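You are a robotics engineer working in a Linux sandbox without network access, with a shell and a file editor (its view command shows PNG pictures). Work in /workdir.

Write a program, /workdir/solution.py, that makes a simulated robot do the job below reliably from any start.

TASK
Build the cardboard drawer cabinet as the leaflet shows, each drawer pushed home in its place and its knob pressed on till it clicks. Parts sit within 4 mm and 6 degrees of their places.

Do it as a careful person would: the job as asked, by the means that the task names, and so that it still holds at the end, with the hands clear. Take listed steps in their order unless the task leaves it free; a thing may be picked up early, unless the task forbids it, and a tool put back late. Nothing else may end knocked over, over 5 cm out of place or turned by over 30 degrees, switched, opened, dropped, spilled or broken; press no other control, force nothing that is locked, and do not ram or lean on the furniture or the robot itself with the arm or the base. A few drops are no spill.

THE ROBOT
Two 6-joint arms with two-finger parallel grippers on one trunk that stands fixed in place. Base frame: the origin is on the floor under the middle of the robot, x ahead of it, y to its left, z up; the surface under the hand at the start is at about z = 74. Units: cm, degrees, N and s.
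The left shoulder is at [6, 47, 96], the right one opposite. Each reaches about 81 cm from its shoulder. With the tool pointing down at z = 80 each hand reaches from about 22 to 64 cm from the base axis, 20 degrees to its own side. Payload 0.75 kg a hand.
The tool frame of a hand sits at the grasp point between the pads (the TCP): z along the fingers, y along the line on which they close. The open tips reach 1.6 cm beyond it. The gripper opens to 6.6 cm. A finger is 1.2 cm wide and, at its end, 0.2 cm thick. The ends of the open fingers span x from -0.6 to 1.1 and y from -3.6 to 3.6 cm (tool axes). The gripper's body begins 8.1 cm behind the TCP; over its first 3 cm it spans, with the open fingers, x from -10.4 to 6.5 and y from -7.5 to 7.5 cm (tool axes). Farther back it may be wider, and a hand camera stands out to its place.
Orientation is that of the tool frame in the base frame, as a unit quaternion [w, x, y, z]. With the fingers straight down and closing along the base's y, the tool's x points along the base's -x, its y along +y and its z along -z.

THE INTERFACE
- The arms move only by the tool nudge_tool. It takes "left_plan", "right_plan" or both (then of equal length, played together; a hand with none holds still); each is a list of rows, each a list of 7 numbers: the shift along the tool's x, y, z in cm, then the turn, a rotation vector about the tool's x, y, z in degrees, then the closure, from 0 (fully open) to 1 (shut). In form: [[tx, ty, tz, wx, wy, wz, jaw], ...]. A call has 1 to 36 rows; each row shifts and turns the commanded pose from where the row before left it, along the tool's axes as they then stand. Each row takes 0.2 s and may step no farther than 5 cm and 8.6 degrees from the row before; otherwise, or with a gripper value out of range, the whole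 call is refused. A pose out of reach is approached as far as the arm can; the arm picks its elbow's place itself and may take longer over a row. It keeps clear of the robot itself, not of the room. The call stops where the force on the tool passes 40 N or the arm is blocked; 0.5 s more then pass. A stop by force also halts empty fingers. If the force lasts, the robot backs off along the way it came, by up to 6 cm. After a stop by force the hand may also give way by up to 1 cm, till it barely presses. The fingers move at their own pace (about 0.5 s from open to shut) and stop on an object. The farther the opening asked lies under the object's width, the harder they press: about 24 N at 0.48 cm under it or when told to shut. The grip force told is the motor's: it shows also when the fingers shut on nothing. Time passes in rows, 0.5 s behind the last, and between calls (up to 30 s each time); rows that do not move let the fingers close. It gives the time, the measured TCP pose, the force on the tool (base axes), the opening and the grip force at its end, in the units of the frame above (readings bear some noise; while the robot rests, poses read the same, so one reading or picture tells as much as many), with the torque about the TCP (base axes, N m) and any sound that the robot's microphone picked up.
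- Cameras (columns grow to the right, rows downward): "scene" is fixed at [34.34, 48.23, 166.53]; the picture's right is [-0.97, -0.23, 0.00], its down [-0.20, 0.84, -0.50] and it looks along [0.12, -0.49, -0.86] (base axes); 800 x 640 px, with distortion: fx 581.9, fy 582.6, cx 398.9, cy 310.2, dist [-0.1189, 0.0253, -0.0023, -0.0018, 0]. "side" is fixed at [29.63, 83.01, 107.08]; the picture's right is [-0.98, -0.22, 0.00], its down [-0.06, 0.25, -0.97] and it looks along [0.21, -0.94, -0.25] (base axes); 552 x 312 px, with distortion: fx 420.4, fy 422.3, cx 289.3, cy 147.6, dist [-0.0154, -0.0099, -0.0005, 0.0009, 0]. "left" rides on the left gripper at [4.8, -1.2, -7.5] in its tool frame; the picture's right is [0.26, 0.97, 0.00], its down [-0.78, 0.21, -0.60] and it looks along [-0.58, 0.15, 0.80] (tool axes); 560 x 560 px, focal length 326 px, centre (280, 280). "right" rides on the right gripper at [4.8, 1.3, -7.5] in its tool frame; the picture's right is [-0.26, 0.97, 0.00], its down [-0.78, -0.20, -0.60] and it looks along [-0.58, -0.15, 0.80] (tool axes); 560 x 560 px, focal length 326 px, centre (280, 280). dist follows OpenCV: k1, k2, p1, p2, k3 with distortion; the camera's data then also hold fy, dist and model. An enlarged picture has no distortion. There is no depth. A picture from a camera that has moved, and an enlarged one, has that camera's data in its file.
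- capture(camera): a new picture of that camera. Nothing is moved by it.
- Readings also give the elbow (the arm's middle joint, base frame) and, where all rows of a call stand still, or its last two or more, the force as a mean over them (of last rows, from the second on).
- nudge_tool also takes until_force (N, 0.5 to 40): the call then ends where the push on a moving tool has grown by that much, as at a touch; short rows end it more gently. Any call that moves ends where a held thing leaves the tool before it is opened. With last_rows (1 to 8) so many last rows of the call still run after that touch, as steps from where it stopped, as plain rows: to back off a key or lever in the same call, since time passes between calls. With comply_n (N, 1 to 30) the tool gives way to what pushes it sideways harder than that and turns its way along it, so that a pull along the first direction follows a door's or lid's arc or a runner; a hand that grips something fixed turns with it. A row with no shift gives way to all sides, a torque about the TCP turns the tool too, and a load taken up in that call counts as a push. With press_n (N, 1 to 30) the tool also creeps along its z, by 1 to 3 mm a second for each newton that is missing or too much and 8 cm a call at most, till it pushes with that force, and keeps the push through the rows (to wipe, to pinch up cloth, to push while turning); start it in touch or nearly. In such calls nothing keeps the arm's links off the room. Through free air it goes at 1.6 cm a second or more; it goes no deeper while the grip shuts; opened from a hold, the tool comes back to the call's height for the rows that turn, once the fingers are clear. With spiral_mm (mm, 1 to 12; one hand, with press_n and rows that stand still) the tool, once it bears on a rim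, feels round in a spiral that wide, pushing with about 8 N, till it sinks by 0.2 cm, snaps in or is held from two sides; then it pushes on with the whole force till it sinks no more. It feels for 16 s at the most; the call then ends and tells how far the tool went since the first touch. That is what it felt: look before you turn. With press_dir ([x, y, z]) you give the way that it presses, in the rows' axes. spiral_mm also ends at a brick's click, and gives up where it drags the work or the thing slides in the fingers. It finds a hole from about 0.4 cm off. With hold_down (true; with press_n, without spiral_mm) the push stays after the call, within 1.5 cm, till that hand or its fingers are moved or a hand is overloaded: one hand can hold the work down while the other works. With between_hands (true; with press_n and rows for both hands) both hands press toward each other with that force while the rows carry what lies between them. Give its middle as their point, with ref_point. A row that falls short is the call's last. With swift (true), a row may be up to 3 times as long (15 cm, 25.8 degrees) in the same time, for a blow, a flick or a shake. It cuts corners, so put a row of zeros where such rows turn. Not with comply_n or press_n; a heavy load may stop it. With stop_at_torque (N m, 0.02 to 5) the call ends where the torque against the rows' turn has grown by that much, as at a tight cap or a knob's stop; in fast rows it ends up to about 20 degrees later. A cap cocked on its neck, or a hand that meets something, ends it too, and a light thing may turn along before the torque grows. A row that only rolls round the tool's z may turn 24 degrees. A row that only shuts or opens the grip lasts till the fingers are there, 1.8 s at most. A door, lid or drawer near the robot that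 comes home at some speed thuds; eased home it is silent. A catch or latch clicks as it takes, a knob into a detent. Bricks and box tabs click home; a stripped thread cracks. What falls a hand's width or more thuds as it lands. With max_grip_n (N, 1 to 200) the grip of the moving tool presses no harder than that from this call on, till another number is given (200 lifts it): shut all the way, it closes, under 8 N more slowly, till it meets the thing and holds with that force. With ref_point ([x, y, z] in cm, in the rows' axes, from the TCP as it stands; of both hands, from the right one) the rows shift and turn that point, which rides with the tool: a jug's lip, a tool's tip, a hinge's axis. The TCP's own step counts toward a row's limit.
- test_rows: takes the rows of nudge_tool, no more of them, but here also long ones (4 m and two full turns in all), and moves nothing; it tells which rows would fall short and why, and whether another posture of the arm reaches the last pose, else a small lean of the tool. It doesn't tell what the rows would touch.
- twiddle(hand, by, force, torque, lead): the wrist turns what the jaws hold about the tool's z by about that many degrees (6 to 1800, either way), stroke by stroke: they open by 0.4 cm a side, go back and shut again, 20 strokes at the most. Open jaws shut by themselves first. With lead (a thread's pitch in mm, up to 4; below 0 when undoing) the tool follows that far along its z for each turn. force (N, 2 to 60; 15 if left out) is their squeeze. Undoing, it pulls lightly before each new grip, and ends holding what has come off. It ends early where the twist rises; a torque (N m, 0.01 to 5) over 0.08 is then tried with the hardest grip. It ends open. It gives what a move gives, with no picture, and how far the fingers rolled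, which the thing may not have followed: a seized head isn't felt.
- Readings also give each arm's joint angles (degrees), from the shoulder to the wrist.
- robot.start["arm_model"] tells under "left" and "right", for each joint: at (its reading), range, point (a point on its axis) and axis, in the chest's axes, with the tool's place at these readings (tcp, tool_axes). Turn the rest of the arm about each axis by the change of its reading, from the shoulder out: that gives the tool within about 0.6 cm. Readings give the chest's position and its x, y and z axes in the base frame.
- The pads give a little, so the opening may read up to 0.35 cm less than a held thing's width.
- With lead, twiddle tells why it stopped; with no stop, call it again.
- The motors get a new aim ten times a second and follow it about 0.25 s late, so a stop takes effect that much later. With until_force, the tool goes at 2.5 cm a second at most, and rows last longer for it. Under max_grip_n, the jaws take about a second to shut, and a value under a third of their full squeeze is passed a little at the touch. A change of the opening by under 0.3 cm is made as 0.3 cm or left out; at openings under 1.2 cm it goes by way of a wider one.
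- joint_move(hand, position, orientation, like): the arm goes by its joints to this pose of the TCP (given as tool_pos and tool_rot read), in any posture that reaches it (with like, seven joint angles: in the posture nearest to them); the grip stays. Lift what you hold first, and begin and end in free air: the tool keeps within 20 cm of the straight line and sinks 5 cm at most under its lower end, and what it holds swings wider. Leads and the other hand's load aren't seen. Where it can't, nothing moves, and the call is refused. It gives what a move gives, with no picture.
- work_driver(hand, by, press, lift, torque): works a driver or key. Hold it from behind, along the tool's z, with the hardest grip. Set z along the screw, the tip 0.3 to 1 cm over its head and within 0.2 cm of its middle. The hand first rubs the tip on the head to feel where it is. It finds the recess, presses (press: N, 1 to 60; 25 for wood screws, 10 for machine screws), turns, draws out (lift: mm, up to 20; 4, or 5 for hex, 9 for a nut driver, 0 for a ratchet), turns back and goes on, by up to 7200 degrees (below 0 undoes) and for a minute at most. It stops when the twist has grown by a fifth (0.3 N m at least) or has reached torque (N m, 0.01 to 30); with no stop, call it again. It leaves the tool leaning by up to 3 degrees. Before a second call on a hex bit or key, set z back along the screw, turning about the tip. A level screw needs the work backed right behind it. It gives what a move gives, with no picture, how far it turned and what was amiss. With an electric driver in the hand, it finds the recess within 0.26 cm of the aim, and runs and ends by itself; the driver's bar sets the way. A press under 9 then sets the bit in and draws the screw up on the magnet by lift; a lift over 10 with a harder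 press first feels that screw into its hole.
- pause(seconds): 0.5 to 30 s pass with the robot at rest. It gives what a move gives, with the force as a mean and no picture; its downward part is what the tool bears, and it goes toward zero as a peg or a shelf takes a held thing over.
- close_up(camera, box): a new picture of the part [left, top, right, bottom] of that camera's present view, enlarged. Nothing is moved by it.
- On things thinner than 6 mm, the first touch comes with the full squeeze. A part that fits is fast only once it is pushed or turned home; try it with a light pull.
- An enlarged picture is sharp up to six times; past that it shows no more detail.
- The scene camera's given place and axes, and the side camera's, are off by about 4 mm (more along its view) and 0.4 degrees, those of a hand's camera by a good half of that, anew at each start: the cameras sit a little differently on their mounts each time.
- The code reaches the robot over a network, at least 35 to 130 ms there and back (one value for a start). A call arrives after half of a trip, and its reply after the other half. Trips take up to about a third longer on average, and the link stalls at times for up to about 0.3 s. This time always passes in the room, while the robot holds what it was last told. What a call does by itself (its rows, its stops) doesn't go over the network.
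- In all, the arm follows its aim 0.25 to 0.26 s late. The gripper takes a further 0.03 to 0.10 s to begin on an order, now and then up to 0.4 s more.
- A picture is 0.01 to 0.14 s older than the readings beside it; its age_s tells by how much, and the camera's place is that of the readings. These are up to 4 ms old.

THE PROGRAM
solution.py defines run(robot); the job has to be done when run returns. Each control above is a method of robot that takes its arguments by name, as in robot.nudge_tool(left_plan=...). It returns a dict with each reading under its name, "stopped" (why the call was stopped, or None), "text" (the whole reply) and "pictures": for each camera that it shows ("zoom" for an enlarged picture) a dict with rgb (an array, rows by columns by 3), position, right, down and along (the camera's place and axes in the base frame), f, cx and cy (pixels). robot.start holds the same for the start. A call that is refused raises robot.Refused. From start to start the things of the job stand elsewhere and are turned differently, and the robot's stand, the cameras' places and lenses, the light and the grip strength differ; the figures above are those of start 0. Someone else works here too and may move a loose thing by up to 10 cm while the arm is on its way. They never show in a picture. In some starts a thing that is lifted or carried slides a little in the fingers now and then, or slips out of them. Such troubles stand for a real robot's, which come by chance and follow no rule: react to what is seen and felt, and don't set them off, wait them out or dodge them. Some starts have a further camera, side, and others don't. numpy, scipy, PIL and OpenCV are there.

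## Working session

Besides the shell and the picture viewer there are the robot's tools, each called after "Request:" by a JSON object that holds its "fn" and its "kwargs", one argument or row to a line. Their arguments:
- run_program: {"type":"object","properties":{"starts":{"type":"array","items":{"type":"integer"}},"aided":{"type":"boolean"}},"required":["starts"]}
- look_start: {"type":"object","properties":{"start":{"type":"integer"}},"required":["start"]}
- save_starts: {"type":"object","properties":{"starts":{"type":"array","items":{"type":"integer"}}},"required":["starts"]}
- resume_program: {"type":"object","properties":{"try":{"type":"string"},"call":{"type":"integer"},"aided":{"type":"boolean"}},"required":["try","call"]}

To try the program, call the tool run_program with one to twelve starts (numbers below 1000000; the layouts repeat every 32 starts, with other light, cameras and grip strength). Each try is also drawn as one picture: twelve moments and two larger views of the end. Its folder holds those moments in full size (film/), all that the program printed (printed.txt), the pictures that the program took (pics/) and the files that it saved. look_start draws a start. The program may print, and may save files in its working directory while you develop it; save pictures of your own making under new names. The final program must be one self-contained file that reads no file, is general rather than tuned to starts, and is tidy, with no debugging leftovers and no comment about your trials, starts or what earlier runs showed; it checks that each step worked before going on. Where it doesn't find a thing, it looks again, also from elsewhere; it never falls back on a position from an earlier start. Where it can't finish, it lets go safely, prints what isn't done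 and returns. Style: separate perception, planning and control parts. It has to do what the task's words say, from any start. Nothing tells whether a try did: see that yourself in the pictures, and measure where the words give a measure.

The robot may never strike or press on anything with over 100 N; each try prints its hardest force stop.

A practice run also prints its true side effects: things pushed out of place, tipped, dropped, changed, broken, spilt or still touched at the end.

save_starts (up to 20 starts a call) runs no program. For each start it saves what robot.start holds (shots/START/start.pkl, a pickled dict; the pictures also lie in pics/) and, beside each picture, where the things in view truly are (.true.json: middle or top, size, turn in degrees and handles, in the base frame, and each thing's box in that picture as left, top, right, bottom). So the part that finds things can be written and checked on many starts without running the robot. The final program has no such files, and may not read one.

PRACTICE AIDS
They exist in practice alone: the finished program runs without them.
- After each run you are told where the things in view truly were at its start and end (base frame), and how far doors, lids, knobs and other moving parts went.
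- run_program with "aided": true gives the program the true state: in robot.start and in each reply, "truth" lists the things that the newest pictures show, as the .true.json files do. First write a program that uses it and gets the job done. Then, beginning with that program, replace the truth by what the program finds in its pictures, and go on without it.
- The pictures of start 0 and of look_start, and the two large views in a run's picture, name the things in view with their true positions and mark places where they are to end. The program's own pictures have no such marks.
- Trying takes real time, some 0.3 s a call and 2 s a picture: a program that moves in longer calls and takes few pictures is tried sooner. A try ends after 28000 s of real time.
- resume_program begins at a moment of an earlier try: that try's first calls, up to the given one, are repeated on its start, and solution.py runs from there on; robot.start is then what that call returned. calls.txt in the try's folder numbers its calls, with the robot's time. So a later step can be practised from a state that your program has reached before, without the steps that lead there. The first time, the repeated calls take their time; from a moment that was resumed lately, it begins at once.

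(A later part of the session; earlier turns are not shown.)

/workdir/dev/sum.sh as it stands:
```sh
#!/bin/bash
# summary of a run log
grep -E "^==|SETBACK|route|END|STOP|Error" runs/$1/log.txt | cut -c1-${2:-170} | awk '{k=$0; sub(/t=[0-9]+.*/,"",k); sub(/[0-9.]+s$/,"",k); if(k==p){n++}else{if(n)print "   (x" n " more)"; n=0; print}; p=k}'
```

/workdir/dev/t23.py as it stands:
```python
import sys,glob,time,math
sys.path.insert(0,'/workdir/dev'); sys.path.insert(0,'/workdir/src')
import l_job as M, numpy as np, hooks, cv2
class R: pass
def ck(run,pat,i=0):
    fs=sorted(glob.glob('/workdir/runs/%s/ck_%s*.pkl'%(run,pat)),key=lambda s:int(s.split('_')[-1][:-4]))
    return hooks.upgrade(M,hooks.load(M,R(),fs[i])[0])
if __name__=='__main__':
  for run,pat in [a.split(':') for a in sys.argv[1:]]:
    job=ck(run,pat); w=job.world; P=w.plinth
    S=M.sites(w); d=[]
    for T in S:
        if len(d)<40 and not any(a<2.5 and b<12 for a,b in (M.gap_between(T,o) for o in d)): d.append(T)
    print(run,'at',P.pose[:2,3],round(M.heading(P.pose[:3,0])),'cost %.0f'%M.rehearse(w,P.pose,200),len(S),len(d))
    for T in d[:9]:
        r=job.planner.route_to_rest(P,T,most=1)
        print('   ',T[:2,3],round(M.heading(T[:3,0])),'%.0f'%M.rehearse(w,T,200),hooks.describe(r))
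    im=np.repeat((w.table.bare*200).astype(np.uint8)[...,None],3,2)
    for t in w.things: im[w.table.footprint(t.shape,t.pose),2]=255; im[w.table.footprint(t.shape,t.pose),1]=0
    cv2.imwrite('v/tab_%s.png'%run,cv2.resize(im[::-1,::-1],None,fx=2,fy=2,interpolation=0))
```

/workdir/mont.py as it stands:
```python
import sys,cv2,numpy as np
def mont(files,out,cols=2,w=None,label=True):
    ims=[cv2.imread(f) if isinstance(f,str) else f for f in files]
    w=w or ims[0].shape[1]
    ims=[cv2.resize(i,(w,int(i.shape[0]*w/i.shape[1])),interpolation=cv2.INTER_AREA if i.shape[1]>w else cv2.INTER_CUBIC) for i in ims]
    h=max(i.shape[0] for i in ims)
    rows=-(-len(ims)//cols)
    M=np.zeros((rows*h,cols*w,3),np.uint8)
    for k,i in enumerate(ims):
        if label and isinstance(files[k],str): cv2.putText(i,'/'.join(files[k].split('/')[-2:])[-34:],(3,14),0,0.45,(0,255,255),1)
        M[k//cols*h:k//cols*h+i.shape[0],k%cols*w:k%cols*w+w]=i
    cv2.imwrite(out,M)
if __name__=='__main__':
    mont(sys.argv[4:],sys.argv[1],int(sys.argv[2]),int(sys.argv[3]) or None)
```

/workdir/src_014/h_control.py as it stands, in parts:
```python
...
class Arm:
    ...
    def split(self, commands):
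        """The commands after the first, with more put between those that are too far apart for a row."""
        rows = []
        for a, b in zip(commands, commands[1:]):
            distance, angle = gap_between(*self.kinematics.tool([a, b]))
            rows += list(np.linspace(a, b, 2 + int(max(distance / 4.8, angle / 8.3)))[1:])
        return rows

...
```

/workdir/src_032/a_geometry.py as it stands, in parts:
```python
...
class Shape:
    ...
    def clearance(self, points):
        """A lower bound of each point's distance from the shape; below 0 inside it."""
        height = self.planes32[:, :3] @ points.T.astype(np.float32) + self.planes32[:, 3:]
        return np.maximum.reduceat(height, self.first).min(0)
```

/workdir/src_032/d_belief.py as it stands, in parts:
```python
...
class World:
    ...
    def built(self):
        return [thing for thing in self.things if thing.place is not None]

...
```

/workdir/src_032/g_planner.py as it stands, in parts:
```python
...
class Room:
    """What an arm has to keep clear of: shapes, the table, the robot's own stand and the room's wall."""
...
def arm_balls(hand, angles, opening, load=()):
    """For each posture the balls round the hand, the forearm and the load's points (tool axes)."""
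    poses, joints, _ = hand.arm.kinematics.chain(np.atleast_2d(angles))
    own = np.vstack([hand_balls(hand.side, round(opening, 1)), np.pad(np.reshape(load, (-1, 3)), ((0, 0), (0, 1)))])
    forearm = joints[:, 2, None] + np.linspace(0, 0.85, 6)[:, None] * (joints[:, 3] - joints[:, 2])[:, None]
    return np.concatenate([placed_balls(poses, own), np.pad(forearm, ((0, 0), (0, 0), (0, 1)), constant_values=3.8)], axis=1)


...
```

```bash
cd /workdir; sed -n 895,1040p runs/032_start29/log.txt | grep -v "back s\|plinth s.* ok\|settle" | cut -c1-135 | tail -75
```

```text
   #204 right deck s0.11 n448 c0.58 NO [ 0.32 -0.04  0.05] [-0.1 -0.2  0.2]
   #203 left wall(held) s0.42 n284 c0.79 ok [-0.15  0.01 -0.05] [-0.2 -0.1 -0.3]
   #204 right wall(held) s0.50 n184 c0.90 ok [0.01 0.01 0.06] [-0. -0.  0.]
   advance from [ 0.03 -0.02  1.67  0.  ] call=434
   #205 left deck s0.11 n409 c0.72 NO [0.09 0.13 0.04] [0.1 0.1 0.3]
   #206 right deck s0.16 n319 c0.57 NO [ 0.2  -0.05  0.11] [ 0.2 -0.6 -0.1]
   #207 scene deck s0.11 n456 c0.64 NO [ 0.02 -0.56  0.02] [-0.1  0.1  0.2]
   #207 scene deck s0.15 n455 c0.64 NO [-0.18 -0.71 -0.08] [ 0.2 -0.3  0.2]
   #205 left deck s0.12 n404 c0.72 NO [-0.29  0.11 -0.06] [ 0.2 -0.5  0.1]
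   #206 right deck s0.09 n347 c0.58 NO [0.27 1.4  0.12] [ 0.  -0.2  0.4]
   #207 scene deck s0.15 n455 c0.64 NO [-0.18 -0.71 -0.08] [ 0.2 -0.3  0.2]
   #205 left deck s0.12 n404 c0.72 NO [-0.29  0.11 -0.06] [ 0.2 -0.5  0.1]
   #206 right deck s0.09 n347 c0.58 NO [0.27 1.4  0.12] [ 0.  -0.2  0.4]
   #207 scene deck s0.15 n455 c0.64 NO [-0.18 -0.71 -0.08] [ 0.2 -0.3  0.2]
   #205 left deck s0.12 n404 c0.72 NO [-0.29  0.11 -0.06] [ 0.2 -0.5  0.1]
   #205 left wall(held) s0.41 n174 c0.78 ok [-0.04 -0.   -0.09] [ 0.1  0.6 -0.5]
   #206 right wall(held) s0.58 n181 c0.88 ok [0.   0.01 0.06] [-0.1 -0.5  0.4]
   #207 scene wall(held) s0.29 n90 c0.97 NO [-0.06  0.01  0.1 ] [ 0.3 -0.1  0. ]
   #207 scene wall(held) s0.31 n85 c0.97 ok [ 0.01 -0.    0.14] [ 0.2 -0.5 -0.8]
   #205 left wall(held) s0.45 n179 c0.78 ok [-0.02 -0.   -0.06] [-0.3 -2.7 -0.1]
   #206 right wall(held) s0.59 n185 c0.88 ok [ 0.04 -0.01 -0.01] [-0.1  3.   0.9]
   #207 scene wall(held) s0.29 n89 c0.97 NO [-0.02  0.01  0.03] [ 0.1 -0.  -0.1]
   #205 left wall(held) s0.43 n226 c0.78 ok [-0.03 -0.    0.08] [-0.1 -3.5 -0.7]
   #206 right wall(held) s0.58 n185 c0.88 ok [ 0.05 -0.   -0.03] [-0.   3.4  0.7]
   #207 scene wall(held) s0.29 n90 c0.97 NO [-0.04  0.01  0.06] [ 0.3 -0.1 -0. ]
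   #205 left wall(held) s0.44 n174 c0.78 ok [-0.01 -0.   -0.03] [-0.1 -0.3 -0.4]
   advanced to [-0.02 -0.1   0.64  0.  ] turn [-0.   0.1 -0.1] short 0.64 asked [ 0.   -0.08  0.55]
   advance from [-0.02 -0.1   0.64  0.  ] call=438
   #208 left deck s0.10 n362 c0.71 NO [0.03 0.41 0.04] [0.2 0.1 0.4]
   #209 right deck s0.16 n289 c0.58 NO [ 0.17 -0.06  0.02] [ 0.3  0.  -0.2]
   #210 scene deck s0.10 n456 c0.64 NO [-0.01 -0.57 -0.01] [-0.1  0.  -0. ]
   #210 scene deck s0.15 n455 c0.64 NO [ 0.04 -0.74  0.02] [0.  0.1 0.2]
   #208 left deck s0.12 n353 c0.71 NO [0.43 0.41 0.14] [-0.3  0.6  0.6]
   #209 right deck s0.10 n329 c0.57 NO [ 0.16  1.35 -0.  ] [ 0.1 -0.2  0. ]
   #210 scene deck s0.15 n455 c0.64 NO [ 0.04 -0.74  0.02] [0.  0.1 0.2]
   #208 left deck s0.12 n353 c0.71 NO [0.43 0.41 0.14] [-0.3  0.6  0.6]
   #209 right deck s0.10 n329 c0.57 NO [ 0.16  1.35 -0.  ] [ 0.1 -0.2  0. ]
   #210 scene deck s0.15 n455 c0.64 NO [ 0.04 -0.74  0.02] [0.  0.1 0.2]
   #208 left deck s0.12 n353 c0.71 NO [0.43 0.41 0.14] [-0.3  0.6  0.6]
   #208 left wall(held) s0.47 n212 c0.77 ok [-0.04 -0.01 -0.03] [ 0.2 -0.8  0.7]
   #209 right wall(held) s0.57 n111 c0.89 ok [0.02 0.02 0.04] [-0.2  0.6 -0.5]
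   #210 scene wall(held) s0.36 n89 c0.94 ok [ 0.02  0.02 -0.01] [-0.1 -0.1 -0.2]
   advanced to [-0.   -0.14 -0.07  0.  ] turn [ 0.1 -0.2 -0.1] short -0.05 asked [ 0.   -0.08 -0.12]
  inspect wall upper wall 3   t=637 call=444 real=1582
   #211 left deck s0.07 n401 c0.73 NO [-0.13  0.09 -0.02] [ 0.1 -0.1  0.2]
   #212 right deck s0.12 n469 c0.57 NO [ 0.06 -0.29 -0.04] [0.1 0.  0.1]
   #213 scene deck s0.08 n437 c0.65 NO [-0.08 -0.19 -0.04] [ 0.1 -0.2 -0. ]
   #214 side deck s0.14 n459 c0.70 NO [0.   0.19 0.03] [-0.2  0.2 -0.2]
   #213 scene deck s0.10 n456 c0.66 NO [-0.34 -0.21 -0.13] [ 0.4 -0.4  0.1]
   #211 left deck s0.07 n408 c0.73 NO [0.1  0.11 0.19] [0.  0.2 0.4]
   #212 right deck s0.13 n484 c0.58 NO [ 0.07 -0.31 -0.05] [ 0.  -0.1  0.3]
   #214 side deck s0.15 n466 c0.74 NO [ 0.21 -0.89  0.17] [0.2 0.7 0.1]
   #213 scene deck s0.10 n456 c0.66 NO [-0.34 -0.21 -0.13] [ 0.4 -0.4  0.1]
   #212 right deck s0.13 n484 c0.58 NO [ 0.07 -0.31 -0.05] [ 0.  -0.1  0.3]
   #211 left deck s0.07 n408 c0.73 NO [0.1  0.11 0.19] [0.  0.2 0.4]
   #213 scene deck s0.10 n456 c0.66 NO [-0.34 -0.21 -0.13] [ 0.4 -0.4  0.1]
   #214 side deck s0.15 n466 c0.74 NO [ 0.21 -0.89  0.17] [0.2 0.7 0.1]
   #212 right deck s0.13 n484 c0.58 NO [ 0.07 -0.31 -0.05] [ 0.  -0.1  0.3]
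   #211 left wall s0.06 n245 c0.43 NO [-0.12  0.01  0.1 ] [0.3 0.9 0.9]
   #212 right wall s0.14 n204 c0.65 NO [ 0.18 -0.05  0.09] [-0.2 -0.1 -0.6]
   #213 scene wall s0.14 n46 c0.46 NO [ 0.11  0.32 -0.1 ] [-0.1  0.3 -0.7]
   #214 side wall s0.14 n143 c0.43 NO [ 0.2   0.49 -0.31] [-0.1 -0.3  0.9]
   #211 left wall s0.37 n260 c0.54 ok [ 1.33  1.27 -2.07] [-0.1 -0.9  1.7]
   #212 right wall s0.19 n284 c0.91 NO [ 0.18 -0.08 -0.01] [ 0.4 -1.3 -1. ]
   #213 scene wall s0.43 n31 c0.70 ok [ 0.03 -0.   -0.04] [0.1 0.1 0.1]
   #214 side wall s0.22 n160 c0.45 NO [0.02 0.01 0.03] [ 0.1 -0.  -0.3]
   #211 left wall s0.37 n260 c0.54 ok [-0.01  0.    0.01] [-0. -0. -0.]
   #212 right wall s0.32 n114 c0.84 ok [-0.47 -0.21  1.37] [  5.9   8.8 -12.5]
   #211 left wall s0.17 n188 c0.24 NO [-0.02 -0.07  0.92] [-0.8  0.1  0.3]
   #213 scene wall s0.13 n63 c0.37 NO [-0.07  0.1   0.38] [-1.2  0.1  0.2]
   #214 side wall s0.02 n98 c0.42 NO [-0.02  0.13  0.09] [-1.3 -0.1  0.1]
   #212 right wall s0.32 n115 c0.85 ok [ 0.01 -0.03  0.22] [-0.1  0.1  0.1]
!! SETBACK the upper wall 3 does not sit in its place t=637 call=448
  TRUTH plinth [50.0, -8.0, 75.7] -90.0 wall[ 0.4 -0.9  7. ] y2 t115; wall[-7.9 -1.1 10.7] y4 t18; wall[ 6.4 -0.6  3.5] y-90 t90; wall[
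  BELIEF deck[-0.   -0.12 -0.02] back[ 0.09  0.06 -0.04]
```

```bash
cd /workdir; sed -n 858,896p runs/032_start29/log.txt | grep -v "back s\|settle" | cut -c1-135 | head -34; grep -n " fit wall" runs/032_start29/log.txt | tail -3; awk '$1>=408 && $1<=428' runs/032_start29/moves.txt | cut -c1-210
```

```text
  TRUTH plinth [50.0, -8.0, 75.7] -90.0 wall[-3.2 -0.6 11. ] y0 t0; wall[-9.6 -0.5 11. ] y0 t0; wall[ 9.6 -0.4  4.8] y0 t180; wall[ 0. 
  BELIEF deck[-0.   -0.12 -0.02] back[ 0.1   0.09 -0.05]
== upper wall 3 t=547 call=393 real=1409
  route pick l w0.60 tilt12 c0.2 | hand over l w0.60 tilt75 c0.3F,r w0.60 tilt75 c0.3[36. -6. 93.] | fit r w0.60 tilt14 c0.1 0.2s
 clear_way wall upper wall 3 t=547 call=393 real=1409
  route pick l w0.60 tilt12 c0.2 | hand over l w0.60 tilt75 c0.3F,r w0.60 tilt75 c0.3[36. -6. 93.] | fit r w0.60 tilt14 c0.1 0.2s
 pick wall  t=547 call=393 real=1409
   #190 left wall s0.52 n233 c0.88 ok [ 0.19 -0.31 -0.12] [-0.6 -0.8  0.8]
   #190 left wall s0.41 n198 c0.69 ok [-0.08  0.06 -0.02] [-0.   0.6 -0.3]
   #190 left wall s0.87 n172 c0.85 ok [-0.36  0.44  0.7 ] [-1.1  3.6  0.2]
   #191 left wall s0.62 n266 c0.87 ok [-0.03  0.01  0.07] [-0.  -0.4  0.1]
   #191 left wall s0.90 n170 c0.86 ok [ 0.01 -0.09 -0.13] [-0.1  0.7 -0. ]
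  close_on left wall  t=561 call=399 real=1425
    shut 0.48 of 0.60 off [ 0.06  0.   -0.02]
   #192 left wall(held) s0.60 n152 c0.96 ok [-0.05 -0.02 -0.5 ] [ 1.3 -1.2 -0.5]
  route hand over l w0.60 tilt73 c0.3F,r w0.60 tilt75 c0.3[36. -6. 93.] | fit r w0.60 tilt14 c0.1 0.2s
 hand_over wall   t=565 call=402 real=1432
   #193 left wall(held) s0.67 n170 c0.93 ok [-0.07 -0.09 -0.29] [-0.9  0.5 -0.4]
   #194 scene wall(held) s0.09 n325 c0.72 NO [-0.34 -0.34 -0.03] [ 0.   0.1 -0.2]
   #194 scene wall(held) s0.77 n276 c0.89 ok [ 0.14 -0.95  0.95] [-6.5  1.2  0.5]
   #193 left wall(held) s0.81 n194 c0.92 ok [0.08 0.07 0.27] [0.  0.3 0.2]
   #194 scene wall(held) s0.77 n276 c0.89 ok [ 0.02 -0.04 -0.03] [-0.  -0.1 -0. ]
   #193 left wall(held) s0.82 n205 c0.92 ok [ 0.12 -0.75  1.23] [-5.6  1.6  0.6]
   #194 scene wall(held) s0.76 n276 c0.89 ok [-0.03 -0.1  -0.15] [-0.8 -0.3  0. ]
   #193 left wall(held) s0.81 n209 c0.90 ok [ 0.02 -0.01  0.05] [0.1 0.1 0. ]
   #195 right wall(held) s0.53 n220 c0.82 ok [-0.09  0.06  0.09] [-0.4  0.1  0.2]
   #196 right wall(held) s0.53 n258 c0.85 ok [ 0.02 -0.01 -0.06] [0. 0. 0.]
  close_on right wall  t=587 call=414 real=1475
    shut 0.48 of 0.60 off [-0.16 -0.    0.09]
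   #197 right wall(held) s0.73 n196 c0.86 ok [ 0.03 -0.03  0.1 ] [-0.2 -0.5  0.3]
   #198 left wall(held) s0.74 n246 c0.81 ok [ 0.03 -0.    0.18] [-0.   0.2 -0.1]
  route fit r w0.60 tilt15 c0.1 0.3s
 fit wall upper wall 3  t=596 call=420 real=1491
  post_watcher  wall  t=601 call=421 real=1496
782: fit wall upper wall 2  t=527 call=368 real=1357
894: fit wall upper wall 3  t=596 call=420 real=1491
1160: fit wall upper wall 3  t=764 call=524 real=1773
408 right n 6 q [25.4 42.8 85.8 78.8 91.3 54.8] dq [ 3.2  0.6  0.6  1.8 -2.2 -0.3] lead [ 0.1  0.2  0.6  0.4  0.  -0.6] at [38.7 -9.8 92.5] F [-1.6, -2.0, 3.1]
409 right n 2 q [25.6 42.8 85.9 79.1 91.2 54.8] dq [ 0.2  0.   0.1  0.3 -0.  -0. ] lead [ 0.2  0.2  0.5  0.1  0.1 -0.5] at [38.6 -9.7 92.5] F [0.3, -1.1, 3.9]
411 right n 6 q [27.9 42.7 86.4 81.1 88.3 53.9] dq [ 2.3 -0.1  0.5  2.  -2.9 -0.9] lead [ 1.5  0.3  1.1  0.3  0.1 -0.5] at [38.  -7.8 92.3] F [3.3, 0.0, 4.3]
412 right n 2 q [30.5 43.1 86.8 81.  88.1 54.1] dq [ 2.6  0.4  0.4 -0.1 -0.2  0.2] lead [ 0.2 -0.1  0.7  0.4  0.3 -0.7] at [36.  -6.5 91.7] F [-2.9, -2.3, 2.2]
413 right n 2 q [29.6 43.1 86.9 80.8 88.2 54. ] dq [-0.8 -0.   0.1 -0.1  0.1 -0.1] lead [-0.1  0.1  0.8  0.5  0.1 -0.5] at [36.5 -7.  91.7] F [-1.0, -0.4, 1.7]
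414 right n 2 q [29.2 42.7 86.9 80.9 88.2 54.3] dq [-0.5 -0.5 -0.   0.  -0.   0.2] lead [-0.1 -1.7  0.8  0.4  0.2 -0.8] at [36.9 -7.2 92. ] F [4.7, 2.5, -3.5]
415 right n 1 q [29.2 42.6 86.9 80.9 88.2 54.2] dq [-0. -0.  0. -0.  0. -0.] lead [-0.1 -1.6  0.8  0.4  0.1 -0.8] at [36.9 -7.2 92. ] F [3.9, 3.1, 0.1]
416 left n 1 q [-62.1  24.4 110.7 -18.  -27.8  11.4] dq [-0.   0.   0.   0.2 -0.1 -0. ] lead [ 0.  -0.7  0.  -0.4 -0.3  0.3] at [35.6 -2.7 93.3] F [0.5, -1.2, 0.8]
417 left n 8 q [-63.2  14.1 123.7 -19.4 -31.   11.7] dq [ -1.1 -10.3  13.   -1.4  -3.2   0.3] lead [-0.1 -1.8  0.3 -0.1 -0.4  0.1] at [32.5  2.2 95.2] F [3.7, -4.1, -2.5]
420 left n 21 q [ 30.9 -40.4 117.4  -3.3  82.9   0.8] dq [ 94.1 -54.5  -6.3  16.1 113.9 -10.9] lead [ 0.7 -0.2 -1.3 -0.1  0.3  0.4] at [ 24.8  56.9 110.8] F [0.7, -0.4, -3.6]
421 right n 19 q [ 45.8  31.3  67.9 -11.3  70.9  51.3] dq [ 16.7 -11.  -19.1 -92.  -17.3  -2.9] lead [ 0.2 -2.2  0.6  0.1 -0.9 -0.2] at [ 46.2 -11.   94.4] F [1.2, 0.7, -2.3]
422 left n 22 q [-37.3  27.6  72.1 -33.6  54.9  69.9] dq [-68.2  68.  -45.2 -30.2 -28.   69.1] lead [ 0.2 -0.3 -0.9 -0.5 -0.4  0.6] at [46.5  4.8 99.4] F [-5.6, 5.3, -0.8]
427 right n 8 q [ 43.4  36.9  67.1 -10.8  65.1  50.8] dq [-2.4  5.8 -0.6  0.5 -5.8 -0.4] lead [-0.2 -0.5  0.9  0.4 -1.2 -0.2] at [ 48.9 -11.2  89.8] F [-2.8, -3.0, 1.7]
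```

```bash
cd /workdir; sed -n 897,912p runs/032_start29/log.txt | cut -c1-110;  awk '$1>=400 && $1<=407' runs/032_start29/moves.txt | cut -c1-210; python mont.py v/m.png 3 420 runs/032_start29/o/{194,195,197,198,199,201}.jpg
```

```text
   #200 right plinth s0.63 n87 c0.84 ok [-0.01 -0.03 -0.01] [-0.2 -0.1  0.2]
   #201 scene plinth s0.40 n168 c0.69 ok [-0.01  0.01 -0.  ] [ 0.   0.1 -0. ]
   #202 side plinth s0.35 n228 c0.68 ok [-0.02  0.03  0.  ] [-0.1 -0.1 -0.4]
   #202 side plinth s0.33 n239 c0.63 ok [-1.68  0.95 -0.03] [ 0.1 -0.3  4.4]
   #200 right plinth s0.12 n124 c0.77 NO [-0.13 -0.38 -0.1 ] [-0.2  0.1 -0.2]
   #201 scene plinth s0.62 n118 c0.66 ok [-0.04 -0.22  0.  ] [-0.2  0.   0.3]
      surprise 34
   #202 side plinth s0.28 n179 c0.66 NO [0.03 0.05 0.02] [-0.1 -0.2 -0.1]
   #201 scene plinth s0.41 n164 c0.69 ok [-0.02  0.01  0.  ] [0.  0.1 0. ]
   #200 right plinth s0.61 n91 c0.83 ok [-0.01 -0.04  0.01] [-0.2 -0.2  0.2]
   #202 side plinth s0.35 n226 c0.68 ok [-0.02  0.02  0.  ] [-0.1 -0.1 -0.5]
   #201 scene plinth s0.41 n166 c0.69 ok [ 0.01 -0.01  0.  ] [-0.   0.1  0.2]
   #199 left deck s0.10 n495 c0.66 NO [-0.06  0.02 -0.22] [-0.3  0.1 -0.2]
   #200 right deck s0.10 n483 c0.65 NO [ 0.02 -0.08  0.02] [0.1 0.  0.1]
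   #201 scene deck s0.07 n459 c0.67 NO [ 0.05 -0.01  0.05] [-0.1  0.3  0.1]
   #202 side deck s0.11 n446 c0.73 NO [ 0.01 -0.03  0.01] [-0.1  0.1  0.1]
400 left n 1 q [-20.8  44.   75.5  -9.6  73.5 -24.3] dq [ 0.  -0.   0.1 -0.2 -0.2 -0. ] lead [-0.2 -0.6  0.2  0.1 -0.2 -0. ] at [48.8 27.4 79.4] F [3.0, -1.8, 5.1]
401 left n 11 q [-20.9  37.3  72.6  -8.9  82.8 -25.6] dq [-0.1 -6.7 -2.9  0.6  9.4 -1.3] lead [-0.1 -2.1 -0.8 -0.1  0.4  0.1] at [48.7 27.4 86.7] F [0.1, -0.1, -4.6]
403 left n 22 q [-62.1  24.2 110.3 -18.3 -27.5  11.5] dq [ -41.3  -13.1   37.7   -9.4 -110.3   37.1] lead [ 0.1 -0.5  0.4 -0.1 -0.6  0.2] at [35.6 -2.8 93.6] F [1.4, -2.0, 2.1]
406 right n 32 q [22.3 42.2 85.2 77.1 93.4 55.1] dq [  5.1   6.5   8.8  19.4  24.3 172.3] lead [-0.1  0.2  0.6  0.3  0.2 -0.5] at [ 40.1 -12.1  93.2] F [1.3, 0.0, 1.7]
```

View /workdir/v/m.png

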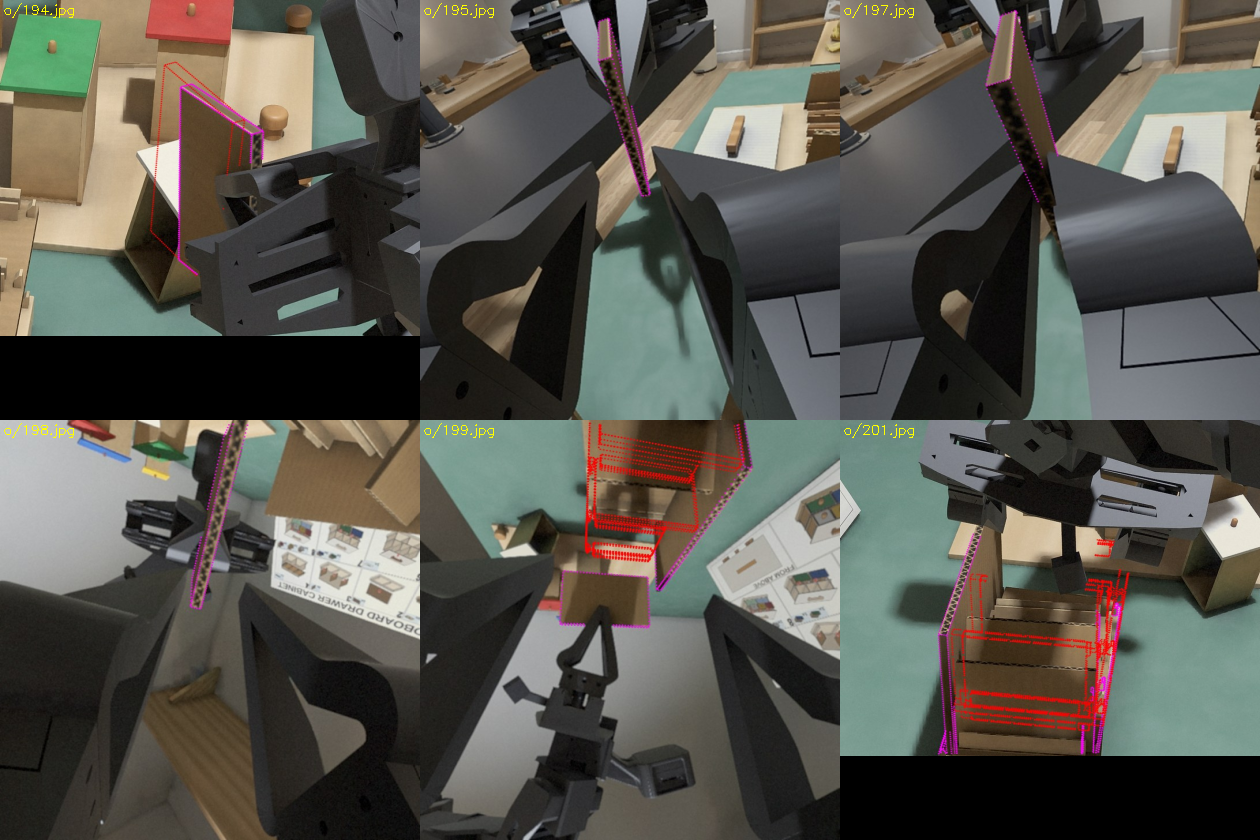

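```bash
cd /workdir; grep -n "heard" runs/032_start29/log.txt | cut -c1-200 | head; awk '$1>=368 && $1<=399 && $2=="right"' runs/032_start29/moves.txt | cut -c1-210; cat > dev/t29.py <<'EOF'
from t23 import *
import re
run,pat,i,c0,c1=sys.argv[1],sys.argv[2],int(sys.argv[3]),int(sys.argv[4]),int(sys.argv[5])
job=ck(run,pat,i); w=job.world
for l in open('/workdir/runs/%s/moves.txt'%run):
    c=int(l.split()[0])
    if not c0<=c<=c1: continue
    h=w.hands[l.split()[1]]; a=[np.array(x.split(),float) for x in re.findall(r'\[([^\],]*)\]',l)]
    q=a[0]*M.DEG+h.parent.offsets; q0=q-a[1]*M.DEG
    room=M.Room([(t.kind.shape,t.pose) for t in w.built()],None)
    Q=np.linspace(q0,q,30); B=M.arm_balls(h,Q,6.6); cl=room.clearance(B)
    print(c,h.side,l.split()[3],'start %.1f end %.1f min %.1f'%(cl[0],cl[-1],cl.min()))
EOF
cd dev; python t29.py 032_start29 upper_wall_3 0 395 422
```

```text
370 right n 4 q [  17.2   36.4   76.1   57.5   69.  -117.1] dq [-6.8 -4.2  6.5  0.8  3.  -8. ] lead [-0.2 -1.9  1.2  0.9 -0.1 -0.9] at [ 52.1 -16.3  93.1] F [7.6, 2.5, -1.7]
396 left 5 start 2.0 end 2.0 min 2.0
397 left 2 start 2.0 end 2.0 min 2.0
399 left 5 start 2.0 end 2.0 min 2.0
400 left 1 start 2.0 end 2.0 min 2.0
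401 left 11 start 2.0 end 2.0 min 2.0
403 left 22 start 2.0 end 2.0 min 0.2
406 right 32 start 2.0 end 0.9 min -0.7
408 right 6 start 1.0 end -0.9 min -0.9
409 right 2 start -0.9 end -0.9 min -0.9
411 right 6 start -0.9 end -1.0 min -1.0
412 right 2 start -1.0 end -1.0 min -1.4
413 right 2 start -1.1 end -1.4 min -1.4
414 right 2 start -1.4 end -1.3 min -1.4
415 right 1 start -1.2 end -1.2 min -1.2
416 left 1 start 2.0 end 2.0 min 2.0
417 left 8 start 2.0 end 2.0 min 2.0
420 left 21 start 2.0 end 2.0 min 2.0
421 right 19 start -1.0 end 2.0 min -1.0
422 left 22 start 2.0 end 2.0 min 2.0
```

```bash
cd /workdir; dev/sum.sh 032_start6 150 | sed -n '/lower wall 3/,/== deck/p' | grep -v "x1 more" | head -24; grep -n "found\|hunt\|find_rack" runs/032_start6/log.txt | tail -8; dev/sum.sh 032_start4 150 | sed -n '/== deck/,$p' | head -8;  grep -n "found\|hunt\|find_rack" runs/032_start4/log.txt | tail -12; ls runs/032_start4/film | tr '\n' ' '; grep -h "deck" runs/032_start4/log.txt | tail -3 | cut -c1-150
```

```text
== lower wall 3 t=297 call=177 real=928
  route pick l w0.60 tilt14 c0.1 | hand over l w0.60 tilt90 c0.4,r w0.60 tilt90 c0.4F[44.  6. 93.] | fit r w0.60 tilt15 c0.1 0.3s
  route hand over l w0.60 tilt89 c0.4,r w0.60 tilt90 c0.4F[44.  6. 93.] | fit r w0.60 tilt15 c0.1 0.1s
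   t=319 left STOP stopped in row 10 (left hand): the held thing left the tool; the commanded pose is now the measured one 
!! SETBACK the wall has slipped out of the left hand t=319 call=188
== lower wall 3 t=319 call=188 real=960
  route pick l w0.60 tilt28 c0.5 | hand over l w0.60 tilt102 c0.2F,r w0.60 tilt45 c0.2[44. -6. 93.] | fit r w0.60 tilt15 c0.1 0.2s
!! SETBACK the left hand shut to 0.0 cm on the wall t=344 call=199
== lower wall 3 t=344 call=199 real=995
  route pick l w0.60 tilt28 c0.5 | hand over l w0.60 tilt59 c0.2,r w0.60 tilt90 c0.2F[36.  6. 93.] | fit r w0.60 tilt0 c0.0 0.3s
!! SETBACK the wall does not lie as it seemed to t=355 call=204
== lower wall 3 t=355 call=204 real=1011
  route pick l w0.60 tilt43 c0.9 | hand over l w0.60 tilt90 c0.2F,r w0.60 tilt45 c0.2[36.  6. 93.] | fit r w0.60 tilt0 c0.0 0.3s
!! SETBACK the left hand shut to 0.0 cm on the wall t=374 call=216
== lower wall 3 t=374 call=216 real=1034
  route NONE 0.1s
  route pick l w0.60 tilt15 c0.1 | hand over l w0.60 tilt45 c0.2,r w0.60 tilt102 c0.2F[44.  6. 93.] | fit r w0.60 tilt30 c0.5 0.3s
  route hand over l w0.60 tilt44 c0.2,r w0.60 tilt102 c0.2F[44.  6. 93.] | fit r w0.60 tilt30 c0.5 0.1s
  route fit r w0.60 tilt30 c0.5 0.1s
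== deck t=454 call=280 real=1179
105:  found knob [ 37.9 -19.1  75. ] margin 16
106:  found knob [ 34.  -24.8  75.5] margin 11
107:  found knob [ 43.5 -17.8  75.2] margin 10
108:  found knob [ 34.4 -41.2  75.6] margin 11
411: hunt wall t=319 call=188 real=960
421:  found wall [53.  16.5 76.9] margin inf
501: hunt wall t=377 call=218 real=1039
511:  found wall [41.3 11.5 74.7] margin inf
== deck t=403 call=269 real=1191
  route pick r w1.49 tilt0 c0.0 | fit r w1.49 tilt0 c0.0 0.1s
  route fit r w1.49 tilt0 c0.0 0.1s
!! SETBACK the deck has slipped out of the right hand t=432 call=287
== deck t=432 call=287 real=1243
!! SETBACK the deck is nowhere to be seen t=561 call=335
== deck t=561 call=335 real=1503
!! SETBACK the knob is nowhere to be seen t=698 call=385
51:  found blue drawer [ 45.6 -45.8  78.9] margin 32
54:  found yellow drawer [ 44.1 -55.7  79. ] margin 16
119:  found knob [ 35.  -23.7  75.1] margin 14
120:  found knob [ 38.9 -28.3  75.5] margin 10
121:  found knob [ 51.8 -26.4  75.4] margin 12
122:  found knob [ 30.8 -40.9  75.6] margin 9
123:  found knob [ 31.3 -50.1  75.6] margin 6
589: hunt deck t=432 call=287 real=1243
775: hunt knob t=566 call=337 real=1508
931: hunt deck t=698 call=385 real=1773
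1091: hunt deck t=856 call=433 real=2096
1240: hunt deck t=1018 call=481 real=2439
00_0s.png 01_54s.png 02_124s.png 03_159s.png 04_205s.png 05_259s.png 06_376s.png 07_468s.png 08_585s.png 09_733s.png 10_1018s.png 11_1175s.png == deck t=1018 call=481 real=2439
 hunt deck t=1018 call=481 real=2439
!! SETBACK the deck is nowhere to be seen t=1174 call=529
```

```bash
cd /workdir; python - <<'EOF'
import cv2,glob
for r in ('032_start4','032_start6'):
    f=sorted(glob.glob('runs/%s/film/*.png'%r))[-1]; im=cv2.imread(f); print(im.shape)
EOF
grep -n "^   #" runs/032_start4/log.txt | awk -F: '$1>589' | head -2 | cut -c1-60; sed -n 575,589p runs/032_start4/log.txt | cut -c1-130; sed -n 501,513p runs/032_start6/log.txt | cut -c1-100 | tail -4; grep "wall s" runs/032_start6/log.txt | tail -3 | cut -c1-100
```

```text
(400, 640, 3)
(400, 640, 3)
590:   #138 scene plinth s0.68 n481 c0.84 ok [ 0.01  0.01 -0
591:   #138 scene green drawer s0.63 n359 c0.89 ok [-0.07  0
   #135 right deck(held) s0.40 n413 c0.67 ok [ 0.09  0.45 -0.29] [-2.  -3.7 -0.1]
   #134 left deck(held) s0.28 n493 c0.74 NO [ 0.33 -0.06  0.22] [0.1 0.3 0.2]
   #136 scene deck(held) s0.27 n486 c0.75 NO [-0.   -0.13 -0.05] [-0.   0.9 -0.9]
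   #137 side deck(held) s0.28 n466 c0.73 NO [ 0.14 -0.2   0.04] [ 0.3 -0.8  0.1]
   #135 right deck(held) s0.39 n413 c0.67 ok [0.01 0.   0.  ] [ 0.1 -0.  -0. ]
   #137 side deck(held) s0.42 n463 c0.78 ok [ 0.06  0.11 -0.34] [-1.7 -0.2  0. ]
   #134 left deck(held) s0.47 n495 c0.78 ok [0.39 0.26 0.05] [-0.3 -0.5 -0.1]
   #135 right deck(held) s0.37 n424 c0.66 ok [-0.    0.17 -0.04] [0.  0.2 0. ]
   #136 scene deck(held) s0.60 n483 c0.83 ok [0.12 0.03 0.04] [-0.   0.   0.1]
   #137 side deck(held) s0.43 n463 c0.79 ok [-0.01  0.   -0.05] [ 0.1  0.1 -0. ]
!! SETBACK the deck has slipped out of the right hand t=432 call=287
  TRUTH plinth [50.0, -7.8, 75.7] -91.0 wall[ 9.6 -0.4  4.8] y0 t180; wall[ 0.  -0.5  4.8] y0 t180; wall[-9.5 -0.5  4.8] y0 t0; ba
  BELIEF back[ 0.01  0.01 -0.06]
== deck t=432 call=287 real=1243
 hunt deck t=432 call=287 real=1243
   #100 scene wall s0.65 n200 c0.90 ok [-0.02  0.15 -0.05] [-0.2 -0.4  0.1]
  found wall [41.3 11.5 74.7] margin inf
   #100 scene wall wide s0.82 n166 c0.94 ok [0.48 0.05 0.08] [-0.1  0.3 -0. ]
  route NONE 0.1s
   #212 left wall s0.76 n138 c0.96 ok [ 0.03  0.03 -0.04] [-0.4  0.  -0.2]
   #213 left wall s0.76 n139 c0.96 ok [ 0.03  0.01 -0.02] [-0.4 -0.  -0.2]
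   #214 left wall s0.77 n136 c0.96 ok [ 0.02 -0.   -0.04] [-0.3 -0.  -0.1]
```

```bash
cd /workdir; sed -n 545,574p runs/032_start4/log.txt | grep -v "^   #" | cut -c1-130; awk '$1>=278 && $1<=290' runs/032_start4/moves.txt | cut -c1-200; python mont.py v/m.png 2 560 runs/032_start4/o/{138,139}.jpg runs/032_start6/o/{212,100}.jpg
```

```text
    built at [ 9.6  -0.42  4.8 ]
  TRUTH plinth [50.0, -7.8, 75.7] -91.0 wall[ 9.6 -0.4  4.8] y0 t180; wall[ 0.  -0.5  4.8] y0 t180; wall[-9.5 -0.5  4.8] y0 t0; ba
  BELIEF back[ 0.03  0.03 -0.05]
== deck t=403 call=269 real=1191
 clear_way deck deck t=403 call=269 real=1191
  route pick r w1.49 tilt0 c0.0 | fit r w1.49 tilt0 c0.0 0.1s
 pick deck  t=403 call=269 real=1191
    settle 0.28 -> 0.21 in 2
    settle 0.16 -> 0.15 in 1
  close_on right deck  t=415 call=277 real=1206
    shut 1.39 of 1.49 off [0.03 0.   0.12]
  route fit r w1.49 tilt0 c0.0 0.1s
 fit deck deck  t=419 call=280 real=1213
  post_watcher  deck  t=424 call=281 real=1221
    watcher ['left', 'right'] [ 46.  10. 104.]
278 right n 1 q [-3.  49.6 66.2  1.2 65.1 32.9] dq [ 0.   0.  -0.1 -0.2  0.   0.1] lead [-0.1 -0.1  0.1 -0.4 -0.3  0.3] at [ 59.4 -49.4  77.8] F [-7.1, 0.7, 1.7]
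279 right n 11 q [-3.  43.5 62.9  1.2 74.7 33. ] dq [-0.  -6.1 -3.3 -0.   9.7  0.1] lead [-0.1 -2.1  0.1 -0.5 -0.3  0. ] at [ 59.3 -49.4  85.2] F [1.4, 0.2, -3.4]
281 right n 20 q [38.6 43.  56.2 -0.4 81.5 46.5] dq [41.7 -0.5 -6.7 -1.6  6.8 13.5] lead [ 2.5 -0.7  1.2  1.  -0.8 -1.3] at [ 48.4 -13.2  89.1] F [-5.4, -11.3, 0.8]
282 left n 9 q [-45.2  34.5  56.9  -6.7  65.5  68. ] dq [ -6.5  -2.8 -27.   58.7  32.3 -34.3] lead [-0.1 -1.1 -1.1  0.4  0.5 -0.2] at [46.6  3.1 98.4] F [0.9, -0.5, -3.4]
287 right n 6 q [42.4 46.9 54.8  1.  77.6 43.5] dq [ 1.1  3.7 -1.3  0.9 -3.7 -1.9] lead [-0.2 -0.2  0.2  0.5 -0.7 -0.5] at [46.9 -9.3 86.1] F [-5.8, -5.0, 0.6]
288 left n 27 q [ 52.  -38.8 116.9   0.2  82.1  -0.3] dq [ 97.2 -73.2  60.1   6.9  16.5 -68.3] lead [-2.5 -0.7 -0.5  2.   0.5 -2.4] at [ 19.5  64.4 110.6] F [1.7, 1.6, 2.8]
289 right n 16 q [  4.1 -40.4 116.9   2.5  81.5   2.1] dq [-38.2 -87.4  62.3   1.4   3.9 -41.2] lead [ 0.3  0.2 -0.3 -0.4  0.6  0.2] at [ 27.7 -44.6 111.3] F [2.5, 0.8, 1.7]
```

View /workdir/v/m.png

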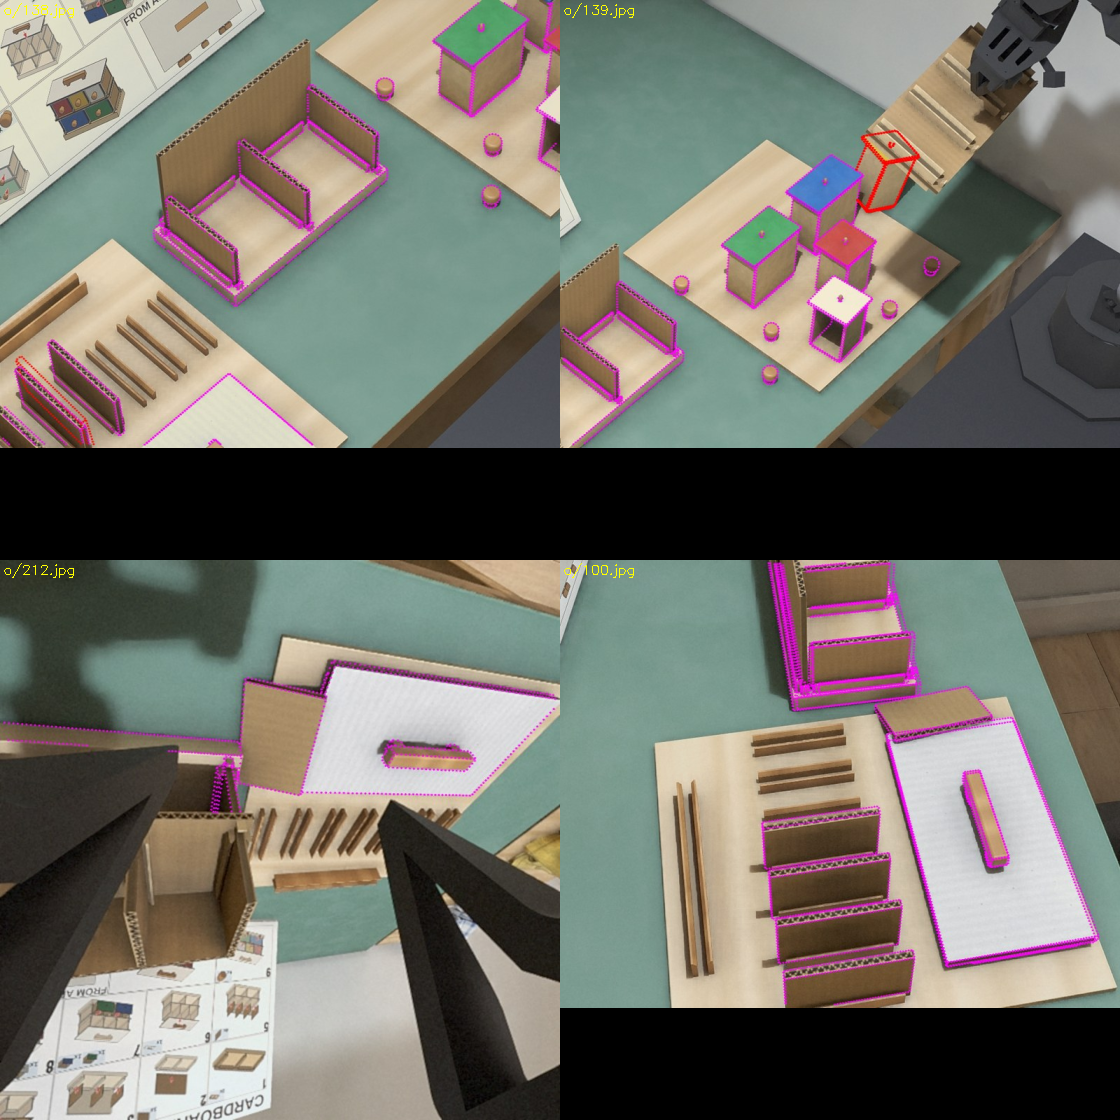

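```bash
cd /workdir && wc -l src/*.py && cat dev/stub.py && cat dev/ed.py
```

```text
   236 src/a_geometry.py
   278 src/b_parts.py
   279 src/c_edges.py
   295 src/d_belief.py
   261 src/e1_search.py
   209 src/e2_eyes.py
   113 src/e_search.py
    94 src/f_kinematics.py
    96 src/g2_site.py
   491 src/g_planner.py
   184 src/h_control.py
   119 src/i_motion.py
   162 src/j_scout.py
   353 src/k2_fitting.py
   154 src/k_skills.py
   153 src/l_job.py
  3477 total
import sys
sys.path[:0]=['/workdir/src','/workdir/dev']
import l_job as M, hooks
def run(robot):
    hooks.run(M,robot,advances=40,limit=7800)
def sub(f,a,b,n=1):
    f=f if f.startswith('/') else '/workdir/src/'+f
    s=open(f).read(); assert a in s,(f,a); open(f,'w').write(s.replace(a,b,n))
def cut(f,a,b,new=''):
    f=f if f.startswith('/') else '/workdir/src/'+f
    s=open(f).read(); i=s.index(a); j=len(s) if b is None else s.index(b,i); open(f,'w').write(s[:i]+new+s[j:])
```

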